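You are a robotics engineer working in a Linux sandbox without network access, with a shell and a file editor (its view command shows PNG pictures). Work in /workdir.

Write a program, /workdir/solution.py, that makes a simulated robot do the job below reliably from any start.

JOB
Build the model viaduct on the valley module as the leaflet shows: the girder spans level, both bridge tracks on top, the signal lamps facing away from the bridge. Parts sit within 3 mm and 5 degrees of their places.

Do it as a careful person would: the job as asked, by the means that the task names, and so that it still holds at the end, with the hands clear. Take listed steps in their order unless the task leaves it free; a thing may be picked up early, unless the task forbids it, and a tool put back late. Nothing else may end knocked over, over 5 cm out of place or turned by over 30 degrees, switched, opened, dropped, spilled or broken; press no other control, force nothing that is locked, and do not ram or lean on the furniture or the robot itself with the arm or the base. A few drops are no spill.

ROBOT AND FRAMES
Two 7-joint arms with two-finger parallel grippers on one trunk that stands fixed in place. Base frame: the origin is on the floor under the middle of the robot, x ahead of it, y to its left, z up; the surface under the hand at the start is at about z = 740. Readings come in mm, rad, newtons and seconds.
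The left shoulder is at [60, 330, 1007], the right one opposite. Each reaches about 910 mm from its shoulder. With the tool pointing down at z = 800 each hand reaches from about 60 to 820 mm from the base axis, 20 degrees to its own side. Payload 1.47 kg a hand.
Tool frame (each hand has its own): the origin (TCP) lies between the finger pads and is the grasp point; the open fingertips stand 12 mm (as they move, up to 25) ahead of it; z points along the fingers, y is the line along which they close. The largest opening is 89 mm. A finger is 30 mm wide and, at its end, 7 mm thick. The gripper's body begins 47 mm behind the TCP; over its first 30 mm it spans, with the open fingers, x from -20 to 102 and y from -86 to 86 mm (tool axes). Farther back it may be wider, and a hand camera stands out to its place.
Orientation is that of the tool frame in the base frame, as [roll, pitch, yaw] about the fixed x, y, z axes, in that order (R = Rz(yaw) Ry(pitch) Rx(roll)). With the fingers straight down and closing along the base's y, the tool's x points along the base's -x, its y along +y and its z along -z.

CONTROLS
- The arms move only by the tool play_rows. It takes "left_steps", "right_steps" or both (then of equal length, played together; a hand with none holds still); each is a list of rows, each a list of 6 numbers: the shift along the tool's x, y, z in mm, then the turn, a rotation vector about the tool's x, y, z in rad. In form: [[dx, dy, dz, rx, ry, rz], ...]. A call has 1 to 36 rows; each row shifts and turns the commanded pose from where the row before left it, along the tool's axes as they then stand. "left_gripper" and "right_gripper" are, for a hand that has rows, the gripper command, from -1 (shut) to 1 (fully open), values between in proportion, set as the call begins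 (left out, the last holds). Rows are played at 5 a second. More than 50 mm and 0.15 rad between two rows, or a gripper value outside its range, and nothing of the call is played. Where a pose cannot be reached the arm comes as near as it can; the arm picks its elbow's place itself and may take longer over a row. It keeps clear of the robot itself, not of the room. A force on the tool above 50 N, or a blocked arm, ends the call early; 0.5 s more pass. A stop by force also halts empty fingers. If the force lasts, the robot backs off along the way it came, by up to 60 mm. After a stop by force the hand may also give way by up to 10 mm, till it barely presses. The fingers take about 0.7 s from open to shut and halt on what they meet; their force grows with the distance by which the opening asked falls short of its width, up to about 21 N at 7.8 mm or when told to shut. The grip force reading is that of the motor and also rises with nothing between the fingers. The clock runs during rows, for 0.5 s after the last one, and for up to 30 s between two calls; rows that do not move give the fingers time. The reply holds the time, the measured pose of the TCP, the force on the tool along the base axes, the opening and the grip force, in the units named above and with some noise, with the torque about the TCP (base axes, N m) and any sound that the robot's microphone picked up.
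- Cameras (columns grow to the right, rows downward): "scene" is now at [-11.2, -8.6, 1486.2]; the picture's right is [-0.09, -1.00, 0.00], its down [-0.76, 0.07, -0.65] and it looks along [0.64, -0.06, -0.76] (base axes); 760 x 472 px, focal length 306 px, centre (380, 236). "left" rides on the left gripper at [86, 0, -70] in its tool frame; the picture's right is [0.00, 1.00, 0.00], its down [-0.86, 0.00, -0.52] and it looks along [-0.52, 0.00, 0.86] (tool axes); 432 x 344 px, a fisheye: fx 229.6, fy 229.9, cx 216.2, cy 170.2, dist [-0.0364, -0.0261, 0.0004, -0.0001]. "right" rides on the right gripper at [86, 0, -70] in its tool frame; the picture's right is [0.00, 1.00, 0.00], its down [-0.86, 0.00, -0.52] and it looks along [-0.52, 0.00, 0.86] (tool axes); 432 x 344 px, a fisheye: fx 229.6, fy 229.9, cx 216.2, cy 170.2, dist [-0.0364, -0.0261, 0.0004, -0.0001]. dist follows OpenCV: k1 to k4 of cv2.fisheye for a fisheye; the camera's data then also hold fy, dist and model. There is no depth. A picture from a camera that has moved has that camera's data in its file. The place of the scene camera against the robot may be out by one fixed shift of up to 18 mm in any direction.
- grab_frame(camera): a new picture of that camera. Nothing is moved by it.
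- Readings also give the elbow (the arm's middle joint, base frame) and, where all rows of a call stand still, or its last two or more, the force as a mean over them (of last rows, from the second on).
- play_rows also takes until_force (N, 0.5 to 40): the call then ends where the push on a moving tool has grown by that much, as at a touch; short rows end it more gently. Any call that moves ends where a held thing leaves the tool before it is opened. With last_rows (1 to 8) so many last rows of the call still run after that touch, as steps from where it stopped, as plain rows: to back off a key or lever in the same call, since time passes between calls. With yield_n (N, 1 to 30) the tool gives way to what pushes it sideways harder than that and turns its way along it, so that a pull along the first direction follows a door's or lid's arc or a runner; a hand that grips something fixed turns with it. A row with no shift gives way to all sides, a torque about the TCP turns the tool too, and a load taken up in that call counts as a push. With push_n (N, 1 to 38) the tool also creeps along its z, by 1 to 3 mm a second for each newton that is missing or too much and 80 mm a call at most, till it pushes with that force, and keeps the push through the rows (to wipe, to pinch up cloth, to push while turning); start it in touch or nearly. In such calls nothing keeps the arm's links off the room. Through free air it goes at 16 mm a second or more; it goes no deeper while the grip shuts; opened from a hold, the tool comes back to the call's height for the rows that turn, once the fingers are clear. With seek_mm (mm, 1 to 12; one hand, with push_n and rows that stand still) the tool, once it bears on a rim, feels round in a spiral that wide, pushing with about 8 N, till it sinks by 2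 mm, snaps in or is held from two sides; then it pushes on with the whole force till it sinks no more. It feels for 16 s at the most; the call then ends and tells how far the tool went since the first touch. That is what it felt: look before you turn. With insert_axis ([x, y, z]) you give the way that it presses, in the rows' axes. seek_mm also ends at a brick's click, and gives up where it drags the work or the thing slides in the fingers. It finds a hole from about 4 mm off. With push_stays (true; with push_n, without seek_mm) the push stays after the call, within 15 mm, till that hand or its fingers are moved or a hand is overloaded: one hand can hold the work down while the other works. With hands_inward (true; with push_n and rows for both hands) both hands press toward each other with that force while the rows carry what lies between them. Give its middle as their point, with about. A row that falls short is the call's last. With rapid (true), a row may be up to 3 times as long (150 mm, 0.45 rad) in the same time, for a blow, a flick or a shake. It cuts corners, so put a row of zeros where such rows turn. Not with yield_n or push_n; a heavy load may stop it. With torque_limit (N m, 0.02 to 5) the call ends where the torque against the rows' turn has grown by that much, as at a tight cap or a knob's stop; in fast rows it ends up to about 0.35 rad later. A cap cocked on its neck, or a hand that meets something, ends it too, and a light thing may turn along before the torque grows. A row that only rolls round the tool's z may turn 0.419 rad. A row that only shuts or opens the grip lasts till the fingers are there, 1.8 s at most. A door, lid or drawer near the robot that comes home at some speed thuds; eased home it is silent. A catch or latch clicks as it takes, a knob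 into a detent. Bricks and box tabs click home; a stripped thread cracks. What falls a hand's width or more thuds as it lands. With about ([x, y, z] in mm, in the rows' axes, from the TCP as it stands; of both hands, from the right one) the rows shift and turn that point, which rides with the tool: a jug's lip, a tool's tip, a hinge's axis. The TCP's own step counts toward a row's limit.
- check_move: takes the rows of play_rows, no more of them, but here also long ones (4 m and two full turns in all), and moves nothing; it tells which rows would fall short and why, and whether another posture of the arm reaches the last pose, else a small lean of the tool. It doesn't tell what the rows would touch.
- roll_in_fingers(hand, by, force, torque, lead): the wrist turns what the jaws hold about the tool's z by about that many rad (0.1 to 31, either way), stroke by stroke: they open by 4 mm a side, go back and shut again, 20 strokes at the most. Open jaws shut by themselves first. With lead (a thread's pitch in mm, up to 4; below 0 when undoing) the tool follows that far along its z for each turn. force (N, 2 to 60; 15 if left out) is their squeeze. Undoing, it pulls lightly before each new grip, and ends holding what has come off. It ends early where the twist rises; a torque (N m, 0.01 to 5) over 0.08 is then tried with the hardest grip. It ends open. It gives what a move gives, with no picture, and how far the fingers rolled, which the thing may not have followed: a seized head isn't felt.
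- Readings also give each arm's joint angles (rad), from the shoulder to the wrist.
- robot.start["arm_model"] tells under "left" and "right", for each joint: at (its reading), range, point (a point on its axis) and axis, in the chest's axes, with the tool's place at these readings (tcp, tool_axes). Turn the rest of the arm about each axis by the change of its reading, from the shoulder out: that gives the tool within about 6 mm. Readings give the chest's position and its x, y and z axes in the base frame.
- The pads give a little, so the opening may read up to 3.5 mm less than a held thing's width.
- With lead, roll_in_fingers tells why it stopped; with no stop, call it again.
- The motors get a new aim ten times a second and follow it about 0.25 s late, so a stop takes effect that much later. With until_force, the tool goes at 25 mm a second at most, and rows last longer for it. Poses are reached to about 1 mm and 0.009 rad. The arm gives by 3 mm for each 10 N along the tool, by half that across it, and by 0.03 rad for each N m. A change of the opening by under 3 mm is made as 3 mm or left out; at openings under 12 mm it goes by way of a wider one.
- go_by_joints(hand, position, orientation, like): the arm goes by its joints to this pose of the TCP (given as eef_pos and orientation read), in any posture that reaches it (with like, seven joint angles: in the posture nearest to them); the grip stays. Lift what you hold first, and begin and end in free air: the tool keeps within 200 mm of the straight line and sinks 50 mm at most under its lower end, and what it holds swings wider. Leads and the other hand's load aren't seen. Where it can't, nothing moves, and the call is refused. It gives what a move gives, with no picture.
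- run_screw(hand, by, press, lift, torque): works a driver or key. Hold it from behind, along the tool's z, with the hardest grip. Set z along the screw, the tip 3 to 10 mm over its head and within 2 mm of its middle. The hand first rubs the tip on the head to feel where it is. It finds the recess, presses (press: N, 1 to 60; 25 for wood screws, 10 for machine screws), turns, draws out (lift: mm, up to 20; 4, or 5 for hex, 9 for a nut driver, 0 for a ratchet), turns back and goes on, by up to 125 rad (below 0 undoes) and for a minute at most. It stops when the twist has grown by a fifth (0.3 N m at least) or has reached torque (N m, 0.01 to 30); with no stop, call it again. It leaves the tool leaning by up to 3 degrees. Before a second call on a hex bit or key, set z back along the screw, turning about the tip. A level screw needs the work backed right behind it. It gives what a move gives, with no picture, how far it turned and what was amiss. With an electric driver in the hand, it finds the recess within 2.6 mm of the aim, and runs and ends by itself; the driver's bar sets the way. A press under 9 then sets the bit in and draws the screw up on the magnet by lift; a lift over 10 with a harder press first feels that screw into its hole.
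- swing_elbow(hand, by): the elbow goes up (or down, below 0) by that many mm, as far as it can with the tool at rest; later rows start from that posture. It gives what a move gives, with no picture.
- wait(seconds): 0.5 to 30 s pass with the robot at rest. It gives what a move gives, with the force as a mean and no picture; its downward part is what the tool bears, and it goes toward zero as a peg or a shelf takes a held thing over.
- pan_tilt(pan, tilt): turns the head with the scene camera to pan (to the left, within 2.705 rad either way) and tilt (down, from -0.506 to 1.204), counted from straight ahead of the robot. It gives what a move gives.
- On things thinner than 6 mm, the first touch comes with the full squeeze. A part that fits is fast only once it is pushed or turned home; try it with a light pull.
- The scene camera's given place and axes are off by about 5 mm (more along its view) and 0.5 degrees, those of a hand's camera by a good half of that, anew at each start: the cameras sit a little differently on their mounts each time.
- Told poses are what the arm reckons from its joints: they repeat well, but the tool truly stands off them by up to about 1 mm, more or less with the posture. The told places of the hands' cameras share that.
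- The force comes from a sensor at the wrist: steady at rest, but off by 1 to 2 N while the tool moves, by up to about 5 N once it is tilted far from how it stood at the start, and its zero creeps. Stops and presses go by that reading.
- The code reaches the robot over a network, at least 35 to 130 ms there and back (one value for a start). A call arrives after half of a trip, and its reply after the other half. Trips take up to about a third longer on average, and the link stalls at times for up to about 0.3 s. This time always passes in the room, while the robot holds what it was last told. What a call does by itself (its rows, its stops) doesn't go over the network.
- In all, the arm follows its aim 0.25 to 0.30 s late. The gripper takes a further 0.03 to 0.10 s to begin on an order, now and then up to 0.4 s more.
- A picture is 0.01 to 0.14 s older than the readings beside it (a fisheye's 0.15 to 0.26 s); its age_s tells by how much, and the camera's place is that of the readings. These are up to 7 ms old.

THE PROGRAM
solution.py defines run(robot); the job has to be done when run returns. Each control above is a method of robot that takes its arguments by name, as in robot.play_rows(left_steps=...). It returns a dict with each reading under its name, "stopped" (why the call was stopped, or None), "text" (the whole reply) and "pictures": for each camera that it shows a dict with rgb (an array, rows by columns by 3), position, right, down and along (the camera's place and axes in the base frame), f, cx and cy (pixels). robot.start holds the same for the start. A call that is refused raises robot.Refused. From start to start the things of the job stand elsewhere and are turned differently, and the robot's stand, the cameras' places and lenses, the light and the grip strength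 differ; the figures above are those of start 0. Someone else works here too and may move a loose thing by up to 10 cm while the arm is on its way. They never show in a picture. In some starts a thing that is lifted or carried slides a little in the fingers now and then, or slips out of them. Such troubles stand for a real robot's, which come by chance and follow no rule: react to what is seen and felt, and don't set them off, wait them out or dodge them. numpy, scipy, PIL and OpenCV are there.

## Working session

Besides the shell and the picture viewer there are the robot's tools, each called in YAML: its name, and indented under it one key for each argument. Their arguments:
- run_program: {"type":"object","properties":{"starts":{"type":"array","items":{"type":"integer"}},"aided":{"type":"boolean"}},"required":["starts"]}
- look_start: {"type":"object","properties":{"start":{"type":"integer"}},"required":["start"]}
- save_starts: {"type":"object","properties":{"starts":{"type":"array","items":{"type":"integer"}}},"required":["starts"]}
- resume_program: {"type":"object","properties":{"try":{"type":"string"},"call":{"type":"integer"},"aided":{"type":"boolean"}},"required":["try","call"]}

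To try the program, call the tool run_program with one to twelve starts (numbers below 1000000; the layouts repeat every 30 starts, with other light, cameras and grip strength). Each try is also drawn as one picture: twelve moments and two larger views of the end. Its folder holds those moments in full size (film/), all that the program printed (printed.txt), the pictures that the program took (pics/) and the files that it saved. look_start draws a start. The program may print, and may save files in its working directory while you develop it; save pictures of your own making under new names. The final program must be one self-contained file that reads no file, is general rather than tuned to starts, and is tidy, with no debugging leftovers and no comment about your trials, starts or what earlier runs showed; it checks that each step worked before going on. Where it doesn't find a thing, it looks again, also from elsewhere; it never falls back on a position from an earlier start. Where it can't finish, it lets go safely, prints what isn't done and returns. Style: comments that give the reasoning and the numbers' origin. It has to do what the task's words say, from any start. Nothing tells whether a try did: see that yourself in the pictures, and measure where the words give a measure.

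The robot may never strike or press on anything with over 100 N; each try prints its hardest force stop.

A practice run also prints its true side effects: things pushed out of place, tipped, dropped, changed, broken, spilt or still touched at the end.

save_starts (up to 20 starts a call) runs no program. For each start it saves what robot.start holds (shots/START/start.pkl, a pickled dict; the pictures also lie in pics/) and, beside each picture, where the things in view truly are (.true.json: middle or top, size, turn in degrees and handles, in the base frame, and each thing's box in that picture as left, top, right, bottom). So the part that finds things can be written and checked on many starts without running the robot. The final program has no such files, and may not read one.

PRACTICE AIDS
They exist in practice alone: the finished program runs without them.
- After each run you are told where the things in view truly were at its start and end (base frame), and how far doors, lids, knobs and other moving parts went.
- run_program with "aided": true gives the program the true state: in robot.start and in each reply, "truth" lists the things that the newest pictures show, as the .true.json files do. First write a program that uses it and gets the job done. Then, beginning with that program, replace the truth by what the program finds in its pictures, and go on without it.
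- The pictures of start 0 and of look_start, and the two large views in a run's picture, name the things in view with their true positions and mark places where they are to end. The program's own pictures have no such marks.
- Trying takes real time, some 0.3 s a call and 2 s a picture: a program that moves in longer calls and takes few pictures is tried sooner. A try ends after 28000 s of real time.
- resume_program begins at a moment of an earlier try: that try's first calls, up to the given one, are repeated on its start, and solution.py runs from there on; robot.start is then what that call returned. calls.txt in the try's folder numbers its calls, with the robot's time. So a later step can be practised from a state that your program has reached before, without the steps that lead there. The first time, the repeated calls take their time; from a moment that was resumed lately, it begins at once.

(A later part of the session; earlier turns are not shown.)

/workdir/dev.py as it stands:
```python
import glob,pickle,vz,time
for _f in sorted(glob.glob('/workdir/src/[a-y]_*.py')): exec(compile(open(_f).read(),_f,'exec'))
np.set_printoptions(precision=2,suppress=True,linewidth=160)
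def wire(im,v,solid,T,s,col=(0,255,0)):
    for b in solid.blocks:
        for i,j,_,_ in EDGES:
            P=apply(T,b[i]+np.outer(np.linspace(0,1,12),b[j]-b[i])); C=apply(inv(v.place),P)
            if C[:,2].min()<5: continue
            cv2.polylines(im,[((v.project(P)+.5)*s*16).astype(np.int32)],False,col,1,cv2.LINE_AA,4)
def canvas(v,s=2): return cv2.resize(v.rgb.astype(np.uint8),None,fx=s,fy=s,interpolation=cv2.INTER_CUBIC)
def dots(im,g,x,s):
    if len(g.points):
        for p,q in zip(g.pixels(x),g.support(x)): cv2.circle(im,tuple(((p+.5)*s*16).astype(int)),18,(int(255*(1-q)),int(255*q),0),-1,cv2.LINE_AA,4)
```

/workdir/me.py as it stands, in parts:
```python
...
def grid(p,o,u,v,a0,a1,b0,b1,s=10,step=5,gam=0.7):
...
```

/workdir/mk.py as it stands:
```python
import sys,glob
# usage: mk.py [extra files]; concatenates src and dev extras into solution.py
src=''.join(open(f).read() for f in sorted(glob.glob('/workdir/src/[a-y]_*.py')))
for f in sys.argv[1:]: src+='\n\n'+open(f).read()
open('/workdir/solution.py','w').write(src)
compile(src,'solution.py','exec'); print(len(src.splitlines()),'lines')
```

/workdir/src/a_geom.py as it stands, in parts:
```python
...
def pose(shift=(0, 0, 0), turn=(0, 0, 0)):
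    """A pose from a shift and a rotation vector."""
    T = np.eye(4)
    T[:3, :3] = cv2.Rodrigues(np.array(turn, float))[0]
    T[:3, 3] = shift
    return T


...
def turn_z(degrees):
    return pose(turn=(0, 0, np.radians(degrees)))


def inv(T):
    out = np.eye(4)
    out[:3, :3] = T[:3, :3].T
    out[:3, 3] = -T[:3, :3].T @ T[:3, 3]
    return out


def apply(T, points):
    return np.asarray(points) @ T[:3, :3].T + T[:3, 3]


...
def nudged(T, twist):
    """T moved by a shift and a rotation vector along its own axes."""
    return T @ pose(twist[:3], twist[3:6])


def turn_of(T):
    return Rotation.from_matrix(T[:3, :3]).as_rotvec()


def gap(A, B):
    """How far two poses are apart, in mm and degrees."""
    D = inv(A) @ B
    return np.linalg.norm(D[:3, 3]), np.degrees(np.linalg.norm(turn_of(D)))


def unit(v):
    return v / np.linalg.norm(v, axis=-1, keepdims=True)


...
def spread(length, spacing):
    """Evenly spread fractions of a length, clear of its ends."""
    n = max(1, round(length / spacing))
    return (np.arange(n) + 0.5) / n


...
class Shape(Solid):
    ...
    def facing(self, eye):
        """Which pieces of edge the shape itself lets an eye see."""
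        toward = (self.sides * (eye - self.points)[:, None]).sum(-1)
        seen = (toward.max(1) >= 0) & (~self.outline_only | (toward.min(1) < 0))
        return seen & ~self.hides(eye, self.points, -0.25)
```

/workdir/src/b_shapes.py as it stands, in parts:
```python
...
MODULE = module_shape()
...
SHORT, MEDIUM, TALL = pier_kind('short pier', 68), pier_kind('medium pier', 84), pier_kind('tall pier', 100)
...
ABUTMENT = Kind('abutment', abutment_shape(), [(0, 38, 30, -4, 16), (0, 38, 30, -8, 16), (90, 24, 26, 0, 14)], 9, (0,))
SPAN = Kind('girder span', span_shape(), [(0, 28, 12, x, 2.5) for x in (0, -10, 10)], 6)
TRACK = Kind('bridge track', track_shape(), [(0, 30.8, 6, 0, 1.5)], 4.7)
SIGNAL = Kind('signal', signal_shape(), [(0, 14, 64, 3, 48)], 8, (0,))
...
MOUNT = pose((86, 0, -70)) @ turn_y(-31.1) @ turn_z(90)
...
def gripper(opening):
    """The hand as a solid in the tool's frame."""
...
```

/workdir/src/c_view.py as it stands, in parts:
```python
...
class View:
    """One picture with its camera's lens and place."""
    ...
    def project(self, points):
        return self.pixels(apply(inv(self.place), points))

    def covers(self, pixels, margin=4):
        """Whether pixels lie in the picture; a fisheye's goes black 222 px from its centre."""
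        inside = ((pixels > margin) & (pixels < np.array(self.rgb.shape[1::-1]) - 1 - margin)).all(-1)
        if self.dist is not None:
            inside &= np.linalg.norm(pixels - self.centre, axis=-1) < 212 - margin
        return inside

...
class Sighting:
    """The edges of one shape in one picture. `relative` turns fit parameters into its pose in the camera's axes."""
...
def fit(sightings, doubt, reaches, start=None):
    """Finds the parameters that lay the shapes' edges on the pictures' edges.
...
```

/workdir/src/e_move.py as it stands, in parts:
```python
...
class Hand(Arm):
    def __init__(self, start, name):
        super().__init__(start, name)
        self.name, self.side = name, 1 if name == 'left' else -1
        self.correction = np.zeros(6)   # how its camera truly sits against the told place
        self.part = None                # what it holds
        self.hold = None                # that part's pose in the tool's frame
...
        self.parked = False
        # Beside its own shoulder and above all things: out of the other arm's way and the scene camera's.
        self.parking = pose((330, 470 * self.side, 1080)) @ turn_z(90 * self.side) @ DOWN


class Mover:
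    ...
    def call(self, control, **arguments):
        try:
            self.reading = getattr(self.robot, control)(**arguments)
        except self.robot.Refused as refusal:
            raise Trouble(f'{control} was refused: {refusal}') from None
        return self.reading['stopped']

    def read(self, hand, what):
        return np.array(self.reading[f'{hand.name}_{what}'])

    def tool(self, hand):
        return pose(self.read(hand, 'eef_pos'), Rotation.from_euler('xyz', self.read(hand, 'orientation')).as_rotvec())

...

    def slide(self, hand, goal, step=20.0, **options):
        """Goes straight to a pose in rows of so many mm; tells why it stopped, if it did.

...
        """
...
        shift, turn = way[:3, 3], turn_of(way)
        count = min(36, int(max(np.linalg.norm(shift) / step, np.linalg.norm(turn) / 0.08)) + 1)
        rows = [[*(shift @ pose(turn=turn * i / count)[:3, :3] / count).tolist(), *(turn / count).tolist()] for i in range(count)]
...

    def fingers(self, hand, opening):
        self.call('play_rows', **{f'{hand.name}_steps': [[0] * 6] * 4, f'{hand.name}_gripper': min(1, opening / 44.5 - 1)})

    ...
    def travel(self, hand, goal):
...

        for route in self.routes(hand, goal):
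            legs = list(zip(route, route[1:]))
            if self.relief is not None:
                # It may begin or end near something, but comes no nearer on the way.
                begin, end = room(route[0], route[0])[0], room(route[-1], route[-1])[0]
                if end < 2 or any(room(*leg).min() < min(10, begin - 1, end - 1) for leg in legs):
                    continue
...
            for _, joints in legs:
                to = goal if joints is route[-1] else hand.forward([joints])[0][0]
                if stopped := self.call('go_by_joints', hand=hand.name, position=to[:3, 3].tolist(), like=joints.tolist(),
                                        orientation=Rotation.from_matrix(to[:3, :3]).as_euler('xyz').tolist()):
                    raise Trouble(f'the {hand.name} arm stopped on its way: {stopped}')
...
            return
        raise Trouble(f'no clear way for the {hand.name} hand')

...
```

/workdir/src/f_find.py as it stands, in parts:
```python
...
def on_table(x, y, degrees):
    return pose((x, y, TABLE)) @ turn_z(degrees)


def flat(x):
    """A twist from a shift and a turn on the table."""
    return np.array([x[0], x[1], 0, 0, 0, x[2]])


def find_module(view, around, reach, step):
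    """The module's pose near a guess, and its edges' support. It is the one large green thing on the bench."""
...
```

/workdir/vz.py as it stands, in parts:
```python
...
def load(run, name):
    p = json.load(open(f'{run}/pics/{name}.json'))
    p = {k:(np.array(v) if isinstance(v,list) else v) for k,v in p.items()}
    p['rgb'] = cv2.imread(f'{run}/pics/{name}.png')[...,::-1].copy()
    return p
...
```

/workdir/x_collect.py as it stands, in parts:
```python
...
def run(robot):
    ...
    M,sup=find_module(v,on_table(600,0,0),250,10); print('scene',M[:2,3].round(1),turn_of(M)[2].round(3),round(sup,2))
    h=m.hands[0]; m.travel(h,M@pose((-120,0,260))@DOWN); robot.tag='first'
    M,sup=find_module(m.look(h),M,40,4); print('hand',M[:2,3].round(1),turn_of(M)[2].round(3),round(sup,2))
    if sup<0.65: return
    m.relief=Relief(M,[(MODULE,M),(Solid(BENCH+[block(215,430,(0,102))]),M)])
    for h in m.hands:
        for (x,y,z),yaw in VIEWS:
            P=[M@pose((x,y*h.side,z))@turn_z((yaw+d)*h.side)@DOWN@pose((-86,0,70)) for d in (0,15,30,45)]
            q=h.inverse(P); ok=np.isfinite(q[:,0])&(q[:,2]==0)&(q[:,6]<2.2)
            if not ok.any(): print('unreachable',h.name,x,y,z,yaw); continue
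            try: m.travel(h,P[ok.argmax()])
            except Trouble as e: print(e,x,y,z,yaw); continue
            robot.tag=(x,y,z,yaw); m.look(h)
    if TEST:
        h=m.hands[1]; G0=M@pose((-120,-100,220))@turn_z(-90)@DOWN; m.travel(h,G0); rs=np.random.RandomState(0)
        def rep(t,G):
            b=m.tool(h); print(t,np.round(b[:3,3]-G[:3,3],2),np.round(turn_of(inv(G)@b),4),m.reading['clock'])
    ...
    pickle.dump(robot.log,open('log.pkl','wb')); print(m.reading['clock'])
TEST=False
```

```bash
cd /workdir; cat runs/011_start0/printed.txt; head -30 runs/010_start0/printed.txt
```

```text
go [ 500.7 -200.4  949.6] [-3.140e+00 -2.000e-03  1.567e+00] [ 3.330e-01 -1.400e-02 -4.700e-02  2.108e+00  2.000e-03  1.049e+00
 -1.281e+00]
x [ 500.4 -200.1  950. ] [ 3.141e+00 -2.000e-03  1.571e+00] [ 0.333 -0.017 -0.047  2.112  0.     1.047 -1.285]
x [ 500.4 -200.1  950. ] [ 3.141e+00 -2.000e-03  1.571e+00] [ 0.333 -0.017 -0.047  2.112  0.     1.047 -1.285]
x [ 500.5 -200.1  950. ] [ 3.141e+00 -2.000e-03  1.571e+00] [ 0.333 -0.017 -0.047  2.112  0.     1.047 -1.285]
x [ 500.4 -200.1  950. ] [ 3.141e+00 -2.000e-03  1.571e+00] [ 0.333 -0.017 -0.047  2.112  0.     1.047 -1.285]
x [ 500.5 -199.2  950.3] [ 3.141e+00 -2.000e-03  1.571e+00] [ 0.335 -0.016 -0.047  2.11   0.     1.047 -1.281]
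x [ 500.6 -199.1  950.2] [ 3.141e+00 -2.000e-03  1.571e+00] [ 0.335 -0.016 -0.047  2.11   0.     1.047 -1.281]
x [ 500.6 -199.1  950.3] [ 3.141e+00 -2.000e-03  1.571e+00] [ 0.335 -0.016 -0.047  2.11   0.     1.047 -1.281]
x [ 500.6 -199.1  950.3] [ 3.141e+00 -2.000e-03  1.571e+00] [ 0.335 -0.016 -0.047  2.11   0.     1.047 -1.281]
x [ 500.5 -199.2  950.3] [ 3.141e+00 -2.000e-03  1.571e+00] [ 0.335 -0.016 -0.047  2.11   0.     1.047 -1.281]
x [ 500.6 -199.1  950.3] [ 3.141e+00 -2.000e-03  1.571e+00] [ 0.335 -0.016 -0.047  2.11   0.     1.047 -1.281]
x [ 500.7 -198.   950.1] [ 3.141e+00 -2.000e-03  1.571e+00] [ 0.337 -0.014 -0.045  2.108  0.     1.047 -1.279]
x [ 500.7 -198.2  950.1] [ 3.141e+00 -2.000e-03  1.571e+00] [ 0.335 -0.014 -0.045  2.108  0.     1.047 -1.279]
-x [ 500.7 -198.1  950.1] [ 3.141e+00 -2.000e-03  1.571e+00] [ 0.335 -0.014 -0.045  2.108  0.     1.047 -1.279]
-x [ 500.7 -198.2  950.1] [ 3.141e+00 -2.000e-03  1.571e+00] [ 0.335 -0.014 -0.045  2.108  0.     1.047 -1.279]
-x [ 500.7 -198.1  950.1] [ 3.141e+00 -2.000e-03  1.571e+00] [ 0.335 -0.014 -0.045  2.108  0.     1.047 -1.279]
-x [ 500.4 -199.2  950.3] [ 3.141e+00 -2.000e-03  1.571e+00] [ 0.335 -0.016 -0.047  2.11   0.     1.047 -1.283]
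-x [ 500.4 -199.1  950.3] [ 3.141e+00 -2.000e-03  1.571e+00] [ 0.335 -0.016 -0.047  2.11   0.     1.047 -1.283]
-x [ 500.4 -199.1  950.3] [ 3.141e+00 -2.000e-03  1.571e+00] [ 0.335 -0.016 -0.047  2.11   0.     1.047 -1.283]
-x [ 500.4 -199.1  950.3] [ 3.141e+00 -2.000e-03  1.571e+00] [ 0.335 -0.016 -0.047  2.11   0.     1.047 -1.281]
-x [ 500.4 -199.1  950.3] [ 3.141e+00 -2.000e-03  1.571e+00] [ 0.335 -0.016 -0.047  2.11   0.     1.047 -1.283]
-x [ 500.4 -200.2  950.4] [ 3.141e+00 -2.000e-03  1.571e+00] [ 0.333 -0.017 -0.047  2.112  0.     1.047 -1.285]
-x [ 500.4 -200.1  950.4] [ 3.141e+00 -2.000e-03  1.571e+00] [ 0.333 -0.017 -0.047  2.11   0.     1.047 -1.285]
y [ 500.4 -200.1  950.4] [ 3.141e+00 -2.000e-03  1.571e+00] [ 0.333 -0.017 -0.047  2.11   0.     1.047 -1.285]
y [ 500.4 -200.1  950.4] [ 3.141e+00 -2.000e-03  1.571e+00] [ 0.333 -0.017 -0.047  2.11   0.     1.047 -1.285]
y [ 500.4 -200.1  950.4] [ 3.141e+00 -2.000e-03  1.571e+00] [ 0.333 -0.017 -0.047  2.11   0.     1.047 -1.285]
y [ 501.3 -200.1  950.1] [ 3.141e+00 -2.000e-03  1.571e+00] [ 0.333 -0.014 -0.047  2.107  0.     1.047 -1.285]
y [ 501.3 -200.1  950.1] [ 3.141e+00 -2.000e-03  1.571e+00] [ 0.333 -0.014 -0.047  2.108  0.     1.047 -1.285]
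y [ 501.3 -200.1  950.1] [ 3.141e+00 -2.000e-03  1.571e+00] [ 0.333 -0.014 -0.047  2.107  0.     1.047 -1.285]
y [ 501.3 -200.1  950.1] [ 3.141e+00 -2.000e-03  1.571e+00] [ 0.333 -0.014 -0.047  2.108  0.     1.047 -1.285]
y [ 501.3 -200.1  950.1] [ 3.141e+00 -2.000e-03  1.571e+00] [ 0.333 -0.014 -0.047  2.107  0.     1.047 -1.285]
z [ 501.3 -200.1  950.1] [ 3.141e+00 -2.000e-03  1.571e+00] [ 0.333 -0.014 -0.047  2.107  0.     1.047 -1.285]
z [ 501.3 -200.1  950.1] [ 3.141e+00 -2.000e-03  1.571e+00] [ 0.333 -0.014 -0.047  2.108  0.     1.047 -1.285]
z [ 501.3 -200.1  950.1] [ 3.141e+00 -2.000e-03  1.571e+00] [ 0.333 -0.014 -0.047  2.107  0.     1.047 -1.285]
z [ 501.4 -200.1  949. ] [ 3.141e+00 -2.000e-03  1.571e+00] [ 0.333 -0.012 -0.047  2.11   0.     1.044 -1.285]
z [ 501.4 -200.1  949.1] [ 3.141e+00 -2.000e-03  1.571e+00] [ 0.333 -0.014 -0.047  2.11   0.     1.044 -1.285]
z [ 501.4 -200.1  949.1] [ 3.141e+00 -2.000e-03  1.571e+00] [ 0.333 -0.014 -0.047  2.11   0.     1.044 -1.285]
z [ 501.4 -200.1  949.1] [ 3.141e+00 -2.000e-03  1.571e+00] [ 0.333 -0.014 -0.047  2.11   0.     1.044 -1.285]
z [ 501.4 -200.1  949.1] [ 3.141e+00 -2.000e-03  1.571e+00] [ 0.333 -0.014 -0.047  2.11   0.     1.044 -1.285]
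zx [ 501.4 -200.2  943.6] [ 3.141e+00 -2.000e-03  1.571e+00] [ 3.330e-01 -7.000e-03 -4.700e-02  2.117e+00  2.000e-03  1.030e+00
 -1.285e+00]
zx [ 501.9 -200.1  938.8] [ 3.141e+00 -2.000e-03  1.571e+00] [ 3.330e-01  0.000e+00 -4.700e-02  2.126e+00  2.000e-03  1.016e+00
 -1.286e+00]
zx [ 502.  -199.4  933.5] [ 3.141e+00 -2.000e-03  1.571e+00] [ 3.330e-01  7.000e-03 -4.500e-02  2.133e+00  2.000e-03  1.002e+00
 -1.285e+00]
zx [ 501.4 -198.9  928.2] [ 3.141e+00 -2.000e-03  1.571e+00] [ 3.330e-01  1.200e-02 -4.500e-02  2.143e+00  2.000e-03  9.860e-01
 -1.283e+00]
zx [ 501.7 -198.8  923.3] [ 3.141e+00 -2.000e-03  1.571e+00] [ 3.330e-01  1.900e-02 -4.500e-02  2.150e+00  2.000e-03  9.720e-01
 -1.283e+00]
zx [ 501.8 -198.7  918.5] [ 3.141e+00 -2.000e-03  1.571e+00] [ 0.333  0.026 -0.045  2.157  0.003  0.958 -1.285]
zx [ 502.4 -198.5  913.7] [ 3.141e+00 -2.000e-03  1.571e+00] [ 0.332  0.033 -0.044  2.162  0.003  0.944 -1.285]
zx [ 501.6 -198.5  908.4] [ 3.141e+00 -2.000e-03  1.571e+00] [ 0.332  0.038 -0.044  2.173  0.003  0.929 -1.283]
rz [ 501.5 -198.5  908.5] [ 3.141e+00 -2.000e-03  1.571e+00] [ 0.332  0.038 -0.044  2.173  0.003  0.929 -1.283]
rz [ 501.6 -198.5  908.5] [ 3.141e+00 -2.000e-03  1.571e+00] [ 0.332  0.038 -0.044  2.173  0.003  0.929 -1.283]
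rz [ 501.5 -198.5  908.5] [ 3.141e+00 -2.000e-03  1.571e+00] [ 0.332  0.038 -0.044  2.173  0.003  0.929 -1.283]
rz [ 501.6 -198.6  908.5] [-3.142e+00 -2.000e-03  1.562e+00] [ 0.332  0.038 -0.044  2.173  0.003  0.929 -1.274]
rz [ 501.6 -198.5  908.5] [-3.142e+00 -2.000e-03  1.562e+00] [ 0.332  0.038 -0.044  2.173  0.003  0.929 -1.274]
rz [ 501.6 -198.6  908.5] [-3.142e+00 -2.000e-03  1.562e+00] [ 0.332  0.038 -0.044  2.173  0.003  0.929 -1.274]
rz [ 501.6 -198.5  908.5] [-3.142e+00 -2.000e-03  1.562e+00] [ 0.332  0.038 -0.044  2.173  0.003  0.929 -1.274]
rz [ 501.6 -198.6  908.5] [ 3.141e+00 -1.000e-03  1.553e+00] [ 0.332  0.038 -0.044  2.173  0.003  0.929 -1.265]
rz [ 501.6 -198.6  908.5] [ 3.141e+00 -1.000e-03  1.553e+00] [ 0.332  0.038 -0.044  2.173  0.003  0.929 -1.265]
rz [ 501.6 -198.6  908.5] [ 3.141e+00 -1.000e-03  1.553e+00] [ 0.332  0.038 -0.044  2.173  0.003  0.929 -1.265]
ry [ 501.6 -198.6  908.5] [ 3.141e+00 -1.000e-03  1.553e+00] [ 0.332  0.038 -0.044  2.173  0.003  0.929 -1.265]
ry [ 501.6 -198.6  908.5] [ 3.141e+00 -1.000e-03  1.553e+00] [ 0.332  0.038 -0.044  2.173  0.003  0.929 -1.265]
ry [ 501.6 -198.6  908.5] [ 3.141e+00 -1.000e-03  1.553e+00] [ 0.332  0.038 -0.044  2.173  0.003  0.929 -1.265]
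ry [ 501.5 -198.7  908.4] [ 3.14  -0.01   1.552] [ 0.33   0.037 -0.045  2.176  0.014  0.925 -1.276]
ry [ 501.6 -198.7  908.6] [ 3.14  -0.01   1.553] [ 0.33   0.035 -0.045  2.176  0.014  0.925 -1.276]
ry [ 501.6 -198.7  908.5] [ 3.14  -0.01   1.553] [ 0.33   0.037 -0.045  2.176  0.014  0.925 -1.276]
ry [ 501.6 -198.7  908.5] [ 3.14  -0.01   1.553] [ 0.33   0.037 -0.045  2.176  0.014  0.925 -1.276]
ry [ 501.6 -198.7  908.5] [ 3.14  -0.01   1.553] [ 0.33   0.037 -0.045  2.176  0.014  0.925 -1.276]
ry [ 501.5 -198.9  908.4] [ 3.14  -0.019  1.553] [ 0.328  0.033 -0.047  2.18   0.024  0.92  -1.285]
ry [ 501.6 -198.8  908.5] [ 3.14  -0.019  1.553] [ 0.328  0.033 -0.047  2.18   0.024  0.92  -1.285]
x3 [ 502.  -195.2  908.4] [ 3.14  -0.019  1.553] [ 0.332  0.038 -0.042  2.175  0.024  0.922 -1.278]
x3 [ 502.2 -191.8  908.4] [ 3.14  -0.019  1.553] [ 0.335  0.042 -0.038  2.169  0.023  0.922 -1.272]
x3 [ 501.5 -188.7  908.5] [ 3.14  -0.019  1.553] [ 0.339  0.042 -0.037  2.169  0.023  0.922 -1.265]
x3 [ 501.9 -185.7  908.3] [ 3.14  -0.019  1.553] [ 0.34   0.047 -0.033  2.164  0.023  0.923 -1.258]
x3 [ 502.2 -182.8  908.4] [ 3.14  -0.019  1.553] [ 0.344  0.051 -0.03   2.161  0.023  0.923 -1.253]
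x3 [ 502.4 -179.4  908.7] [ 3.14  -0.019  1.553] [ 0.347  0.054 -0.026  2.155  0.023  0.925 -1.246]
x3 [ 501.8 -175.9  908.9] [ 3.14  -0.019  1.553] [ 0.351  0.056 -0.023  2.152  0.023  0.925 -1.239]
x3 [ 502.4 -172.7  908.7] [ 3.14  -0.019  1.553] [ 0.354  0.059 -0.019  2.147  0.023  0.927 -1.232]
scene [658.1 -36. ] -0.009 0.77
hand [647.2 -38.8] -0.006 0.84
unreachable right -250 290 250 0
unreachable right -60 320 250 0
go [-0.63 -0.22 -0.6 ] [-0.0036  0.004   0.0025] 81.8
one row [0.08 0.35 0.4 ] [ 0.0042 -0.002  -0.    ] 82.6
one row [ 0.27 -0.21  0.1 ] [0. 0. 0.] 83.4
one row [0.13 0.49 0.  ] [0. 0. 0.] 84.2
one row [-0.5  -0.41 -0.3 ] [-0.0022 -0.      0.    ] 85.0
one row [-0.05 -0.49  0.7 ] [ 0.0022  0.     -0.    ] 85.9
one row [-0.11  0.42 -0.6 ] [-0.0022 -0.      0.    ] 86.7
3mm rows [ 0.84 -0.27 -0.2 ] [ 0.0022  0.     -0.    ] 88.2
3mm rows [-0.67  0.6   0.  ] [-0.0022 -0.      0.    ] 89.8
3mm rows [ 0.03  0.01 -0.6 ] [ 0.0022  0.     -0.    ] 91.4
3mm rows [ 0.22 -0.56  0.1 ] [0. 0. 0.] 93.0
3mm rows [-0.28 -0.32  0.3 ] [0. 0. 0.] 94.7
3mm rows [-0.15  0.42 -0.1 ] [0. 0. 0.] 96.1
1mm rows [0.74 0.2  0.2 ] [0. 0. 0.] 99.1
1mm rows [-0.31 -0.81  0.4 ] [0. 0. 0.] 102.1
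1mm rows [-0.47  0.25 -1.4 ] [0. 0. 0.] 105.3
1mm rows [-0.06 -0.87  1.4 ] [0. 0. 0.] 108.8
1mm rows [ 0.26 -0.26 -1.1 ] [0. 0. 0.] 112.2
1mm rows [-0.56 -0.36 -0.1 ] [0. 0. 0.] 115.6
force 3mm [ 0.25  0.34 -0.6 ] [0. 0. 0.] 117.2
force 3mm [-0.21  0.21  0.  ] [0. 0. 0.] 118.8
force 3mm [0.35 0.3  0.2 ] [0. 0. 0.] 120.5
force 3mm [-0.12  0.06  0.3 ] [-0.0022 -0.      0.    ] 121.9
force 3mm [ 0.14  0.24 -1.  ] [ 0.0022  0.     -0.    ] 123.5
force 3mm [-0.15 -1.18  0.4 ] [0. 0. 0.] 125.1
force 1mm [ 0.04 -0.35 -0.8 ] [0. 0. 0.] 128.3
```

```bash
cd /workdir; python3 - <<'E'
s=open('src/e_move.py').read()
s=s.replace("""        self.parked = False
        # Beside""","""        self.aim = None                 # the pose last commanded, while the arm is known to follow it
        self.parked = False
        # Beside""")
a=s.index("    def slide("); b=s.index("    def fingers(")
s=s[:a]+'''    def slide(self, hand, goal, step=20.0, **options):
        """Goes straight to a pose in rows of so many mm; tells why it stopped, if it did.

        Rows go on from the commanded pose, and the joints follow that in steps of 0.1 degrees.
        Reckoning from the measured pose would add one such step's error to the next.
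        """
        now = self.tool(hand)
        way = inv(now if hand.aim is None or gap(now, hand.aim)[0] > 1.6 else hand.aim) @ goal
        shift, turn = way[:3, 3], turn_of(way)
        count = min(36, int(max(np.linalg.norm(shift) / step, np.linalg.norm(turn) / 0.08)) + 1)
        rows = [[*(shift @ pose(turn=turn * i / count)[:3, :3] / count).tolist(), *(turn / count).tolist()] for i in range(count)]
        stopped = self.call('play_rows', **{f'{hand.name}_steps': rows}, **options)
        hand.aim = None if stopped else goal
        return stopped

'''+s[b:]
s=s.replace("""            hand.parked = False
            for _, joints""","""            hand.parked, hand.aim = False, None
            for _, joints""").replace("hand.parked = goal is hand.parking","hand.parked, hand.aim = goal is hand.parking, goal")
open('src/e_move.py','w').write(s)
s=open('x_collect.py').read()
s=s.replace("(q[:,6]*h.side<2.2)","(q[:,6]<2.2)").replace("TEST=True","TEST=False")
open('x_collect.py','w').write(s)
E
python3 mk.py x_collect.py
```

```text
785 lines
```

run_program:
  starts: [30,31,32]
  aided: true

```text
start 30: the program ran to its end; ended at 85 s after 70 calls; force stops 0; side effects: none; picture: runs/012_start30/film.png
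truly, at the start (base frame, mm): short stone pier middle [586.0, -340.0, 774.0], turned 27.0 degrees; tall stone pier middle [542.0, 171.0, 790.0], turned 159.0 degrees; medium stone pier middle [785.0, 269.0, 782.0], turned -19.0 degrees; stone abutment middle [480.0, 254.0, 770.0], turned -146.0 degrees; bridge track middle [483.0, 50.0, 745.0], turned -90.0 degrees; track signal middle [559.0, 267.0, 781.0], turned -159.0 degrees; stone abutment middle [785.0, -327.0, 770.0], turned -30.0 degrees; bridge track middle [482.0, -143.0, 745.0], turned -99.0 degrees; track signal middle [547.0, -247.0, 781.0], turned -145.0 degrees; girder span middle [656.0, 327.0, 750.0], turned -176.0 degrees; girder span middle [556.0, 61.0, 750.0], turned -97.0 degrees; girder span middle [483.0, -351.0, 750.0], turned -78.0 degrees; girder span middle [710.0, -364.0, 750.0], turned 70.0 degrees; valley module middle [647.0, -40.0, 808.0], turned -90.0 degrees; green plug middle [478.0, -490.0, 746.0], turned -90.0 degrees; green lead middle [364.0, -519.0, 743.0]
truly, at the end (base frame, mm): short stone pier middle [586.0, -340.0, 774.0], turned 27.0 degrees; tall stone pier middle [542.0, 171.0, 790.0], turned 159.0 degrees; medium stone pier middle [785.0, 269.0, 782.0], turned -19.0 degrees; stone abutment middle [480.0, 254.0, 770.0], turned -146.0 degrees; bridge track middle [483.0, 50.0, 745.0], turned -90.0 degrees; track signal middle [559.0, 267.0, 781.0], turned -159.0 degrees; stone abutment middle [785.0, -327.0, 770.0], turned -30.0 degrees; bridge track middle [482.0, -143.0, 745.0], turned -99.0 degrees; track signal middle [547.0, -247.0, 781.0], turned -145.0 degrees; girder span middle [656.0, 327.0, 750.0], turned -176.0 degrees; girder span middle [556.0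, 61.0, 750.0], turned -97.0 degrees; girder span middle [483.0, -351.0, 750.0], turned -78.0 degrees; girder span middle [710.0, -364.0, 750.0], turned 70.0 degrees; valley module middle [647.0, -40.0, 808.0], turned -90.0 degrees; viaduct leaflet middle [782.0, -40.0, 885.0], turned -90.0 degrees; wheelset middle [530.0, 461.0, 754.0], turned -90.0 degrees
scene [650.7 -47.9] 0.002 0.74
hand [644.3 -38.7] 0.002 0.83
85.4

start 31: the program ran to its end; ended at 89 s after 70 calls; force stops 0; side effects: none; picture: runs/012_start31/film.png
truly, at the start (base frame, mm): short stone pier middle [728.0, -315.0, 774.0], turned -7.0 degrees; tall stone pier middle [729.0, 274.0, 790.0], turned 146.0 degrees; medium stone pier middle [603.0, 323.0, 782.0], turned -58.0 degrees; stone abutment middle [694.0, 350.0, 770.0], turned 168.0 degrees; bridge track middle [430.0, 55.0, 745.0], turned -100.0 degrees; track signal middle [491.0, 264.0, 781.0], turned 155.0 degrees; stone abutment middle [660.0, -332.0, 770.0], turned -24.0 degrees; bridge track middle [419.0, -156.0, 745.0], turned -82.0 degrees; track signal middle [428.0, -276.0, 781.0], turned 175.0 degrees; girder span middle [501.0, 130.0, 750.0], turned -96.0 degrees; girder span middle [570.0, 240.0, 750.0], turned 13.0 degrees; girder span middle [502.0, -159.0, 750.0], turned -78.0 degrees; girder span middle [543.0, -356.0, 750.0], turned -126.0 degrees; valley module middle [597.0, -40.0, 808.0], turned -90.0 degrees; viaduct leaflet middle [732.0, -40.0, 885.0], turned -90.0 degrees; green plug middle [428.0, -490.0, 746.0], turned -90.0 degrees
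truly, at the end (base frame, mm): short stone pier middle [728.0, -315.0, 774.0], turned -7.0 degrees; tall stone pier middle [729.0, 274.0, 790.0], turned 146.0 degrees; medium stone pier middle [603.0, 323.0, 782.0], turned -58.0 degrees; stone abutment middle [694.0, 350.0, 770.0], turned 168.0 degrees; bridge track middle [430.0, 55.0, 745.0], turned -100.0 degrees; track signal middle [491.0, 264.0, 781.0], turned 155.0 degrees; stone abutment middle [660.0, -332.0, 770.0], turned -24.0 degrees; bridge track middle [419.0, -156.0, 745.0], turned -82.0 degrees; track signal middle [428.0, -276.0, 781.0], turned 175.0 degrees; girder span middle [501.0, 130.0, 750.0], turned -96.0 degrees; girder span middle [570.0, 240.0, 750.0], turned 13.0 degrees; girder span middle [502.0, -159.0, 750.0], turned -78.0 degrees; girder span middle [543.0, -356.0, 750.0], turned -126.0 degrees; valley module middle [597.0, -40.0, 808.0], turned -90.0 degrees; viaduct leaflet middle [732.0, -40.0, 885.0], turned -90.0 degrees; wheelset middle [480.0, 461.0, 754.0], turned -90.0 degrees
scene [601.8 -39. ] -0.005 0.87
hand [593.4 -43.5] -0.003 0.66
88.7

start 32: the program ran to its end; ended at 84 s after 67 calls; force stops 0; side effects: none; picture: runs/012_start32/film.png
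truly, at the start (base frame, mm): short stone pier middle [428.0, -466.0, 774.0], turned -35.0 degrees; tall stone pier middle [588.0, 137.0, 790.0], turned -80.0 degrees; medium stone pier middle [522.0, 159.0, 782.0], turned -149.0 degrees; stone abutment middle [387.0, 200.0, 770.0], turned 97.0 degrees; bridge track middle [374.0, -48.0, 745.0], turned -92.0 degrees; track signal middle [406.0, 117.0, 781.0], turned -164.0 degrees; stone abutment middle [373.0, -454.0, 770.0], turned -90.0 degrees; bridge track middle [395.0, -258.0, 745.0], turned -90.0 degrees; track signal middle [453.0, -282.0, 781.0], turned -172.0 degrees; girder span middle [660.0, 210.0, 750.0], turned 47.0 degrees; girder span middle [438.0, -31.0, 750.0], turned 70.0 degrees; girder span middle [449.0, -181.0, 750.0], turned -78.0 degrees; girder span middle [518.0, -450.0, 750.0], turned -35.0 degrees; valley module middle [547.0, -140.0, 808.0], turned -90.0 degrees; viaduct leaflet middle [682.0, -140.0, 885.0], turned -90.0 degrees; wheelset middle [430.0, 275.0, 754.0], turned -90.0 degrees
truly, at the end (base frame, mm): short stone pier middle [428.0, -466.0, 774.0], turned -35.0 degrees; tall stone pier middle [588.0, 137.0, 790.0], turned -80.0 degrees; medium stone pier middle [522.0, 159.0, 782.0], turned -149.0 degrees; stone abutment middle [387.0, 200.0, 770.0], turned 97.0 degrees; bridge track middle [374.0, -48.0, 745.0], turned -92.0 degrees; track signal middle [406.0, 117.0, 781.0], turned -164.0 degrees; stone abutment middle [373.0, -454.0, 770.0], turned -90.0 degrees; bridge track middle [395.0, -258.0, 745.0], turned -90.0 degrees; track signal middle [453.0, -282.0, 781.0], turned -172.0 degrees; girder span middle [660.0, 210.0, 750.0], turned 47.0 degrees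; girder span middle [438.0, -31.0, 750.0], turned 70.0 degrees; girder span middle [449.0, -181.0, 750.0], turned -78.0 degrees; girder span middle [518.0, -450.0, 750.0], turned -35.0 degrees; valley module middle [547.0, -140.0, 808.0], turned -90.0 degrees; viaduct leaflet middle [682.0, -140.0, 885.0], turned -90.0 degrees; wheelset middle [430.0, 407.0, 754.0], turned -90.0 degrees
scene [ 547.1 -134.9] -0.004 0.81
hand [ 543.4 -140.4] 0.002 0.81
unreachable left 0 130 220 270
84.2
```

```bash
cd /workdir; cat >> src/f_find.py <<'E'


def calibrate(views, module):
    """Fits the module's pose and how each hand's camera truly sits to views of the module from all sides."""
    hands = list(dict.fromkeys(view.hand for view in views))
    # A camera may sit some mm off across its view, more along it, and about 0.3 degrees askew.
    doubt, x = [2, 2, 0.01] + [2, 2, 4, 0.005, 0.005, 0.005] * len(hands), None

    def camera(view, x):
        return nudged(view.told, x[3 + 6 * hands.index(view.hand):])

    for reaches in ((8, 6, 4), (3, 2, 1.5, 1.5)):
        sightings = [Sighting(view, MODULE, module if x is None else nudged(module, flat(x)),
                              lambda x, view=view: inv(camera(view, x)) @ nudged(module, flat(x))) for view in views]
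        x, _, support = fit(sightings, doubt, reaches, x)
        for view in views:
            view.place = camera(view, x)
    for hand, correction in zip(hands, x[3:].reshape(-1, 6)):
        hand.correction = correction
    return nudged(module, flat(x)), support


class Evidence:
    """What edges a set of views shows in the space over a patch of the table, gathered in a grid.

    A true edge shows at the same cell from all sides and adds up; what only lines up from one
    side cancels. Level edges are kept as vectors of twice their angle, upright ones as a number.
    """

    CELL, LAYER, LAYERS, RIM = 2.0, 4.0, 26, 46

    def __init__(self, views, module, x, y):
        self.module = module
        self.x, self.y = [np.arange(low - self.RIM * self.CELL, high + self.RIM * self.CELL, self.CELL) for low, high in (x, y)]
        self.sums = np.zeros((self.LAYERS, 3, len(self.x), len(self.y)), np.float32)
        weights = np.zeros_like(self.sums[:, 0])
        for view in views:
            channel = (view.slopes[0] ** 2 + view.slopes[1] ** 2).argmax(2)[..., None]
            slope = np.concatenate([np.take_along_axis(s, channel, 2) for s in view.slopes], 2) / np.float32(view.grain)
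            power = (slope ** 2).sum(2, keepdims=True)
            field = np.dstack([slope, power / (power + 3.0 ** 2)])
            for layer in range(self.LAYERS):
                self.add(view, field, layer, weights[layer])
        self.sums /= weights[:, None] + 0.5

    def add(self, view, field, layer, weights):
        # The mapping is smooth, so it is worked out for every eighth cell and stretched.
        x, y = np.meshgrid(*[a[0] + self.CELL * (3.5 + np.arange(-8, len(a) + 8, 8)) for a in (self.x, self.y)], indexing='ij')
        points = np.stack([x, y, np.full_like(x, layer * self.LAYER)], 2)
        at, *moved = [view.project(apply(self.module, points + step)) for step in np.r_[[(0, 0, 0)], np.eye(3)]]
        # A view counts in full where it resolves 1.25 mm and not at all beyond 2.5 mm.
        ways = [m - at for m in moved]
        weight = np.clip(np.sqrt(np.abs(np.linalg.det(np.stack(ways[:2], 2)))) * 2.5 - 1, 0, 1) * view.covers(at, 12)
        if not weight.any():
            return
        u, v, xu, xv, yu, yv, zu, zv, weight = [
            cv2.resize(a.astype(np.float32), None, fx=8, fy=8)[8:8 + len(self.x), 8:8 + len(self.y)]
            for a in np.dstack([at, *ways, weight]).transpose(2, 0, 1)]
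        gu, gv, strength = cv2.split(cv2.remap(field, u, v, cv2.INTER_NEAREST))
        nx, ny, strength = gu * xu + gv * xv, gu * yu + gv * yv, strength * weight
        level = strength / (nx * nx + ny * ny + 1e-6)
        length = zu * zu + zv * zv
        self.sums[layer, 0] += level * (ny * ny - nx * nx)
        self.sums[layer, 1] -= level * 2 * nx * ny
        self.sums[layer, 2] += strength * (length - 2 * (gu * zu + gv * zv) ** 2 / (gu * gu + gv * gv + 1e-6)) / (length + 0.02)
        weights += weight

    def guesses(self, kind, count, rest=np.eye(4)):
        """The poses on the table that the edges bear out best for a kind resting in a certain way."""
        # Edges count by the share of the views from above that show them.
        eyes = [(150 * np.cos(a), 150 * np.sin(a), 220) for a in np.arange(8) * np.pi / 4]
        share = np.mean([kind.shape.facing(apply(inv(rest), eye)) for eye in eyes], 0) * np.linalg.norm(kind.shape.pieces, axis=1)
        step = np.degrees(3 / np.linalg.norm((apply(rest, kind.cloud))[:, :2], axis=1).max())
        turns = np.linspace(0, 360 / len(kind.turns), int(360 / len(kind.turns) / step) + 1, endpoint=False)
        rows, columns = len(self.x) - 2 * self.RIM, len(self.y) - 2 * self.RIM
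        best, best_turn = np.full((rows, columns), -1, np.float32), np.zeros((rows, columns))
        picks = np.searchsorted(np.cumsum(share), spread(100, 1) * share.sum())
        for degrees in turns:
            T = turn_z(degrees) @ rest
            cells = np.rint(apply(T, kind.shape.points[picks]) / (self.CELL, self.CELL, self.LAYER)).astype(int)
            dx, dy, dz = unit(kind.shape.pieces[picks] @ T[:3, :3].T).T
            score = np.zeros((rows, columns), np.float32)
            for (i, j, layer), factors in zip(cells + (self.RIM, self.RIM, 0), np.c_[dx * dx - dy * dy, 2 * dx * dy, dz * dz]):
                for channel in (2,) if factors[2] > 0.5 else (0, 1):
                    cv2.scaleAdd(self.sums[min(layer, self.LAYERS - 1), channel, i:i + rows, j:j + columns], factors[channel] / 100, score, score)
            best_turn[score > best], best = degrees, np.maximum(best, score)
        i, j = np.nonzero(best >= cv2.dilate(best, np.ones((9, 9))))
        order = np.argsort(-best[i, j])[:count]
        return [(best[a, b], self.module @ pose((self.x[a + self.RIM], self.y[b + self.RIM], 0)) @ turn_z(best_turn[a, b]) @ rest)
                for a, b in zip(i[order], j[order])]
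E
cat >> dev.py <<'E'
KINDS={'short stone pier':SHORT,'medium stone pier':MEDIUM,'tall stone pier':TALL,'stone abutment':ABUTMENT,'girder span':SPAN,'bridge track':TRACK,'track signal':SIGNAL}
class H_:
    def __init__(s,n): s.name=n; s.correction=np.zeros(6)
def load_views(run):
    L=pickle.load(open(run+'/log.pkl','rb')); H={n:H_(n) for n in('left','right')}; V=[]; T={}
    for tag,cam,o,r in L:
        for t in o.get('truth',[]):
            if t['name'] in KINDS: T[tuple(t['centre'])]=(KINDS[t['name']],on_table(*t['centre'][:2],t['yaw']))
        v=View(o['pictures'][cam]); v.tag=tag
        if cam=='scene': S=v; continue
        v.hand=H[cam]; v.in_front=[(gripper(round(r[cam+'_width'])),v.told@inv(MOUNT))]; V.append(v)
    return S,V,H,list(T.values())
def yaw(T): return np.degrees(np.arctan2(T[1,0],T[0,0]))
E
cat > t1.py <<'E'
exec(open('/workdir/dev.py').read())
for run in ('010_start0','012_start30','012_start31','012_start32'):
    S,V,H,T=load_views('runs/'+run)
    M,_=find_module(S,on_table(600,0,0),250,10); M,_=find_module(V[0],M,40,4)
    t=time.time(); M,sup=calibrate(V,M); print(run,M[:2,3],round(yaw(M),2),round(sup,2),[h.correction*(1,1,1,1e3,1e3,1e3) for h in H.values()],round(time.time()-t,1))
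    t=time.time(); E=Evidence(V,M,(-215,208),(-400,440)); print('ev',round(time.time()-t,1))
    for k in KINDS.values():
        t=time.time(); G=E.guesses(k,8); o=[]
        for sc,W in G:
            d=[(np.linalg.norm(W[:2,3]-P[:2,3]),kk,P) for kk,P in T]; d,kk,P=min(d,key=lambda a:a[0])
            o.append(f"{sc:.2f}"+(f"*({d:.0f},{(yaw(W)-yaw(P)+90)%(360/len(k.turns))-90:.0f})" if kk is k and d<8 else kk.name[0] if d<25 else ''))
        print(' ',k.name,*o,round(time.time()-t,1),'s')
E
python3 t1.py
```

```text
010_start0 [646.93 -40.43] -0.03 0.81 [array([-2.34, -0.35,  0.26,  0.54,  1.49, -5.06]), array([-0.74, -0.56,  7.15,  3.42,  5.49, -2.55])] 0.6
ev 1.5
  short pier 0.33*(2,3) 0.22t 0.21 0.18m 0.18 0.17 0.17a 0.16g 0.0 s
  medium pier 0.28*(2,4) 0.21t 0.19 0.18 0.18 0.17 0.16 0.16 0.1 s
  tall pier 0.35*(1,-2) 0.19 0.18 0.17 0.16 0.16 0.15 0.14 0.0 s
  abutment 0.36*(0,3) 0.30*(3,-0) 0.22t 0.21a 0.21m 0.20 0.19g 0.18 0.1 s
  girder span 0.64*(1,-1) 0.61*(1,-0) 0.58*(3,-1) 0.48*(2,1) 0.33 0.33g 0.33 0.32 0.1 s
  bridge track 0.12*(1,-0) 0.11*(1,-1) 0.11b 0.11 0.11 0.11 0.11 0.10 0.2 s
  signal 0.39*(1,2) 0.39*(1,4) 0.27 0.24 0.24 0.21 0.20 0.20 0.0 s
012_start30 [646.59 -39.37] 0.0 0.86 [array([-0.32,  1.91,  0.  ,  0.19, -0.97,  1.88]), array([ 1.62,  1.48, -0.34, -1.41,  1.23, -1.51])] 0.6
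ev 1.9
  short pier 0.34*(1,3) 0.23t 0.20 0.18 0.17 0.17m 0.17a 0.17m 0.1 s
  medium pier 0.27*(1,4) 0.20t 0.18 0.17 0.15 0.15t 0.15 0.14 0.1 s
  tall pier 0.35*(2,-1) 0.17 0.14 0.14 0.14 0.14m 0.14 0.14 0.1 s
  abutment 0.36*(1,4) 0.35*(2,0) 0.23t 0.21m 0.20 0.19g 0.19g 0.18 0.1 s
  girder span 0.64*(2,-0) 0.63*(1,-0) 0.61*(2,-1) 0.57*(1,1) 0.34 0.34 0.33g 0.33g 0.1 s
  bridge track 0.11 0.11*(1,-1) 0.11 0.11b 0.11 0.10*(1,0) 0.10 0.10 0.2 s
  signal 0.41*(2,2) 0.38*(2,4) 0.26 0.21 0.19 0.19 0.18 0.18t 0.1 s
012_start31 [596.16 -39.68] -0.07 0.86 [array([ 1.11,  1.12,  5.84, -1.56,  2.49, -0.8 ]), array([-0.46,  0.1 ,  1.7 ,  3.65, -1.99,  1.52])] 0.7
ev 1.8
  short pier 0.28*(2,-1) 0.22t 0.20 0.18a 0.17m 0.17 0.17 0.15t 0.1 s
  medium pier 0.33*(2,-2) 0.19 0.18t 0.17 0.17t 0.17 0.15 0.15 0.1 s
  tall pier 0.33*(1,-4) 0.18 0.16t 0.15m 0.14b 0.14 0.13 0.13 0.1 s
  abutment 0.34*(0,-3) 0.31*(1,1) 0.24t 0.22a 0.20 0.19g 0.18a 0.18 0.1 s
  girder span 0.65*(2,-1) 0.63*(2,-2) 0.59*(0,-2) 0.56*(1,2) 0.36 0.36 0.35 0.34 0.1 s
  bridge track 0.14*(2,0) 0.13*(3,-0) 0.13b 0.12 0.11 0.11b 0.11 0.11 0.2 s
  signal 0.45*(2,1) 0.40*(1,-3) 0.27 0.23t 0.19 0.19t 0.19 0.18 0.0 s
012_start32 [ 546.57 -140.1 ] 0.06 0.85 [array([-0.14,  1.77,  1.51, -2.21,  1.21,  1.63]), array([-0.18,  0.9 ,  0.97,  3.53,  5.92,  6.76])] 0.6
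ev 1.6
  short pier 0.35*(0,-2) 0.22 0.17 0.17m 0.16a 0.16 0.16 0.16 0.1 s
  medium pier 0.30*(1,-1) 0.18 0.17 0.16 0.16t 0.16s 0.15 0.15 0.1 s
  tall pier 0.29*(1,5) 0.17 0.15a 0.14 0.14 0.14 0.14 0.13 0.0 s
  abutment 0.35*(0,1) 0.31*(1,0) 0.22 0.21a 0.19 0.19g 0.19a 0.18s 0.1 s
  girder span 0.63*(1,1) 0.62*(1,-1) 0.60*(0,1) 0.53*(1,2) 0.35 0.34 0.33 0.33 0.1 s
  bridge track 0.14*(1,0) 0.13*(2,0) 0.11 0.11b 0.10 0.10 0.10 0.10 0.2 s
  signal 0.39*(1,8) 0.34*(1,-0) 0.29 0.21 0.19a 0.19 0.19 0.18 0.0 s
```

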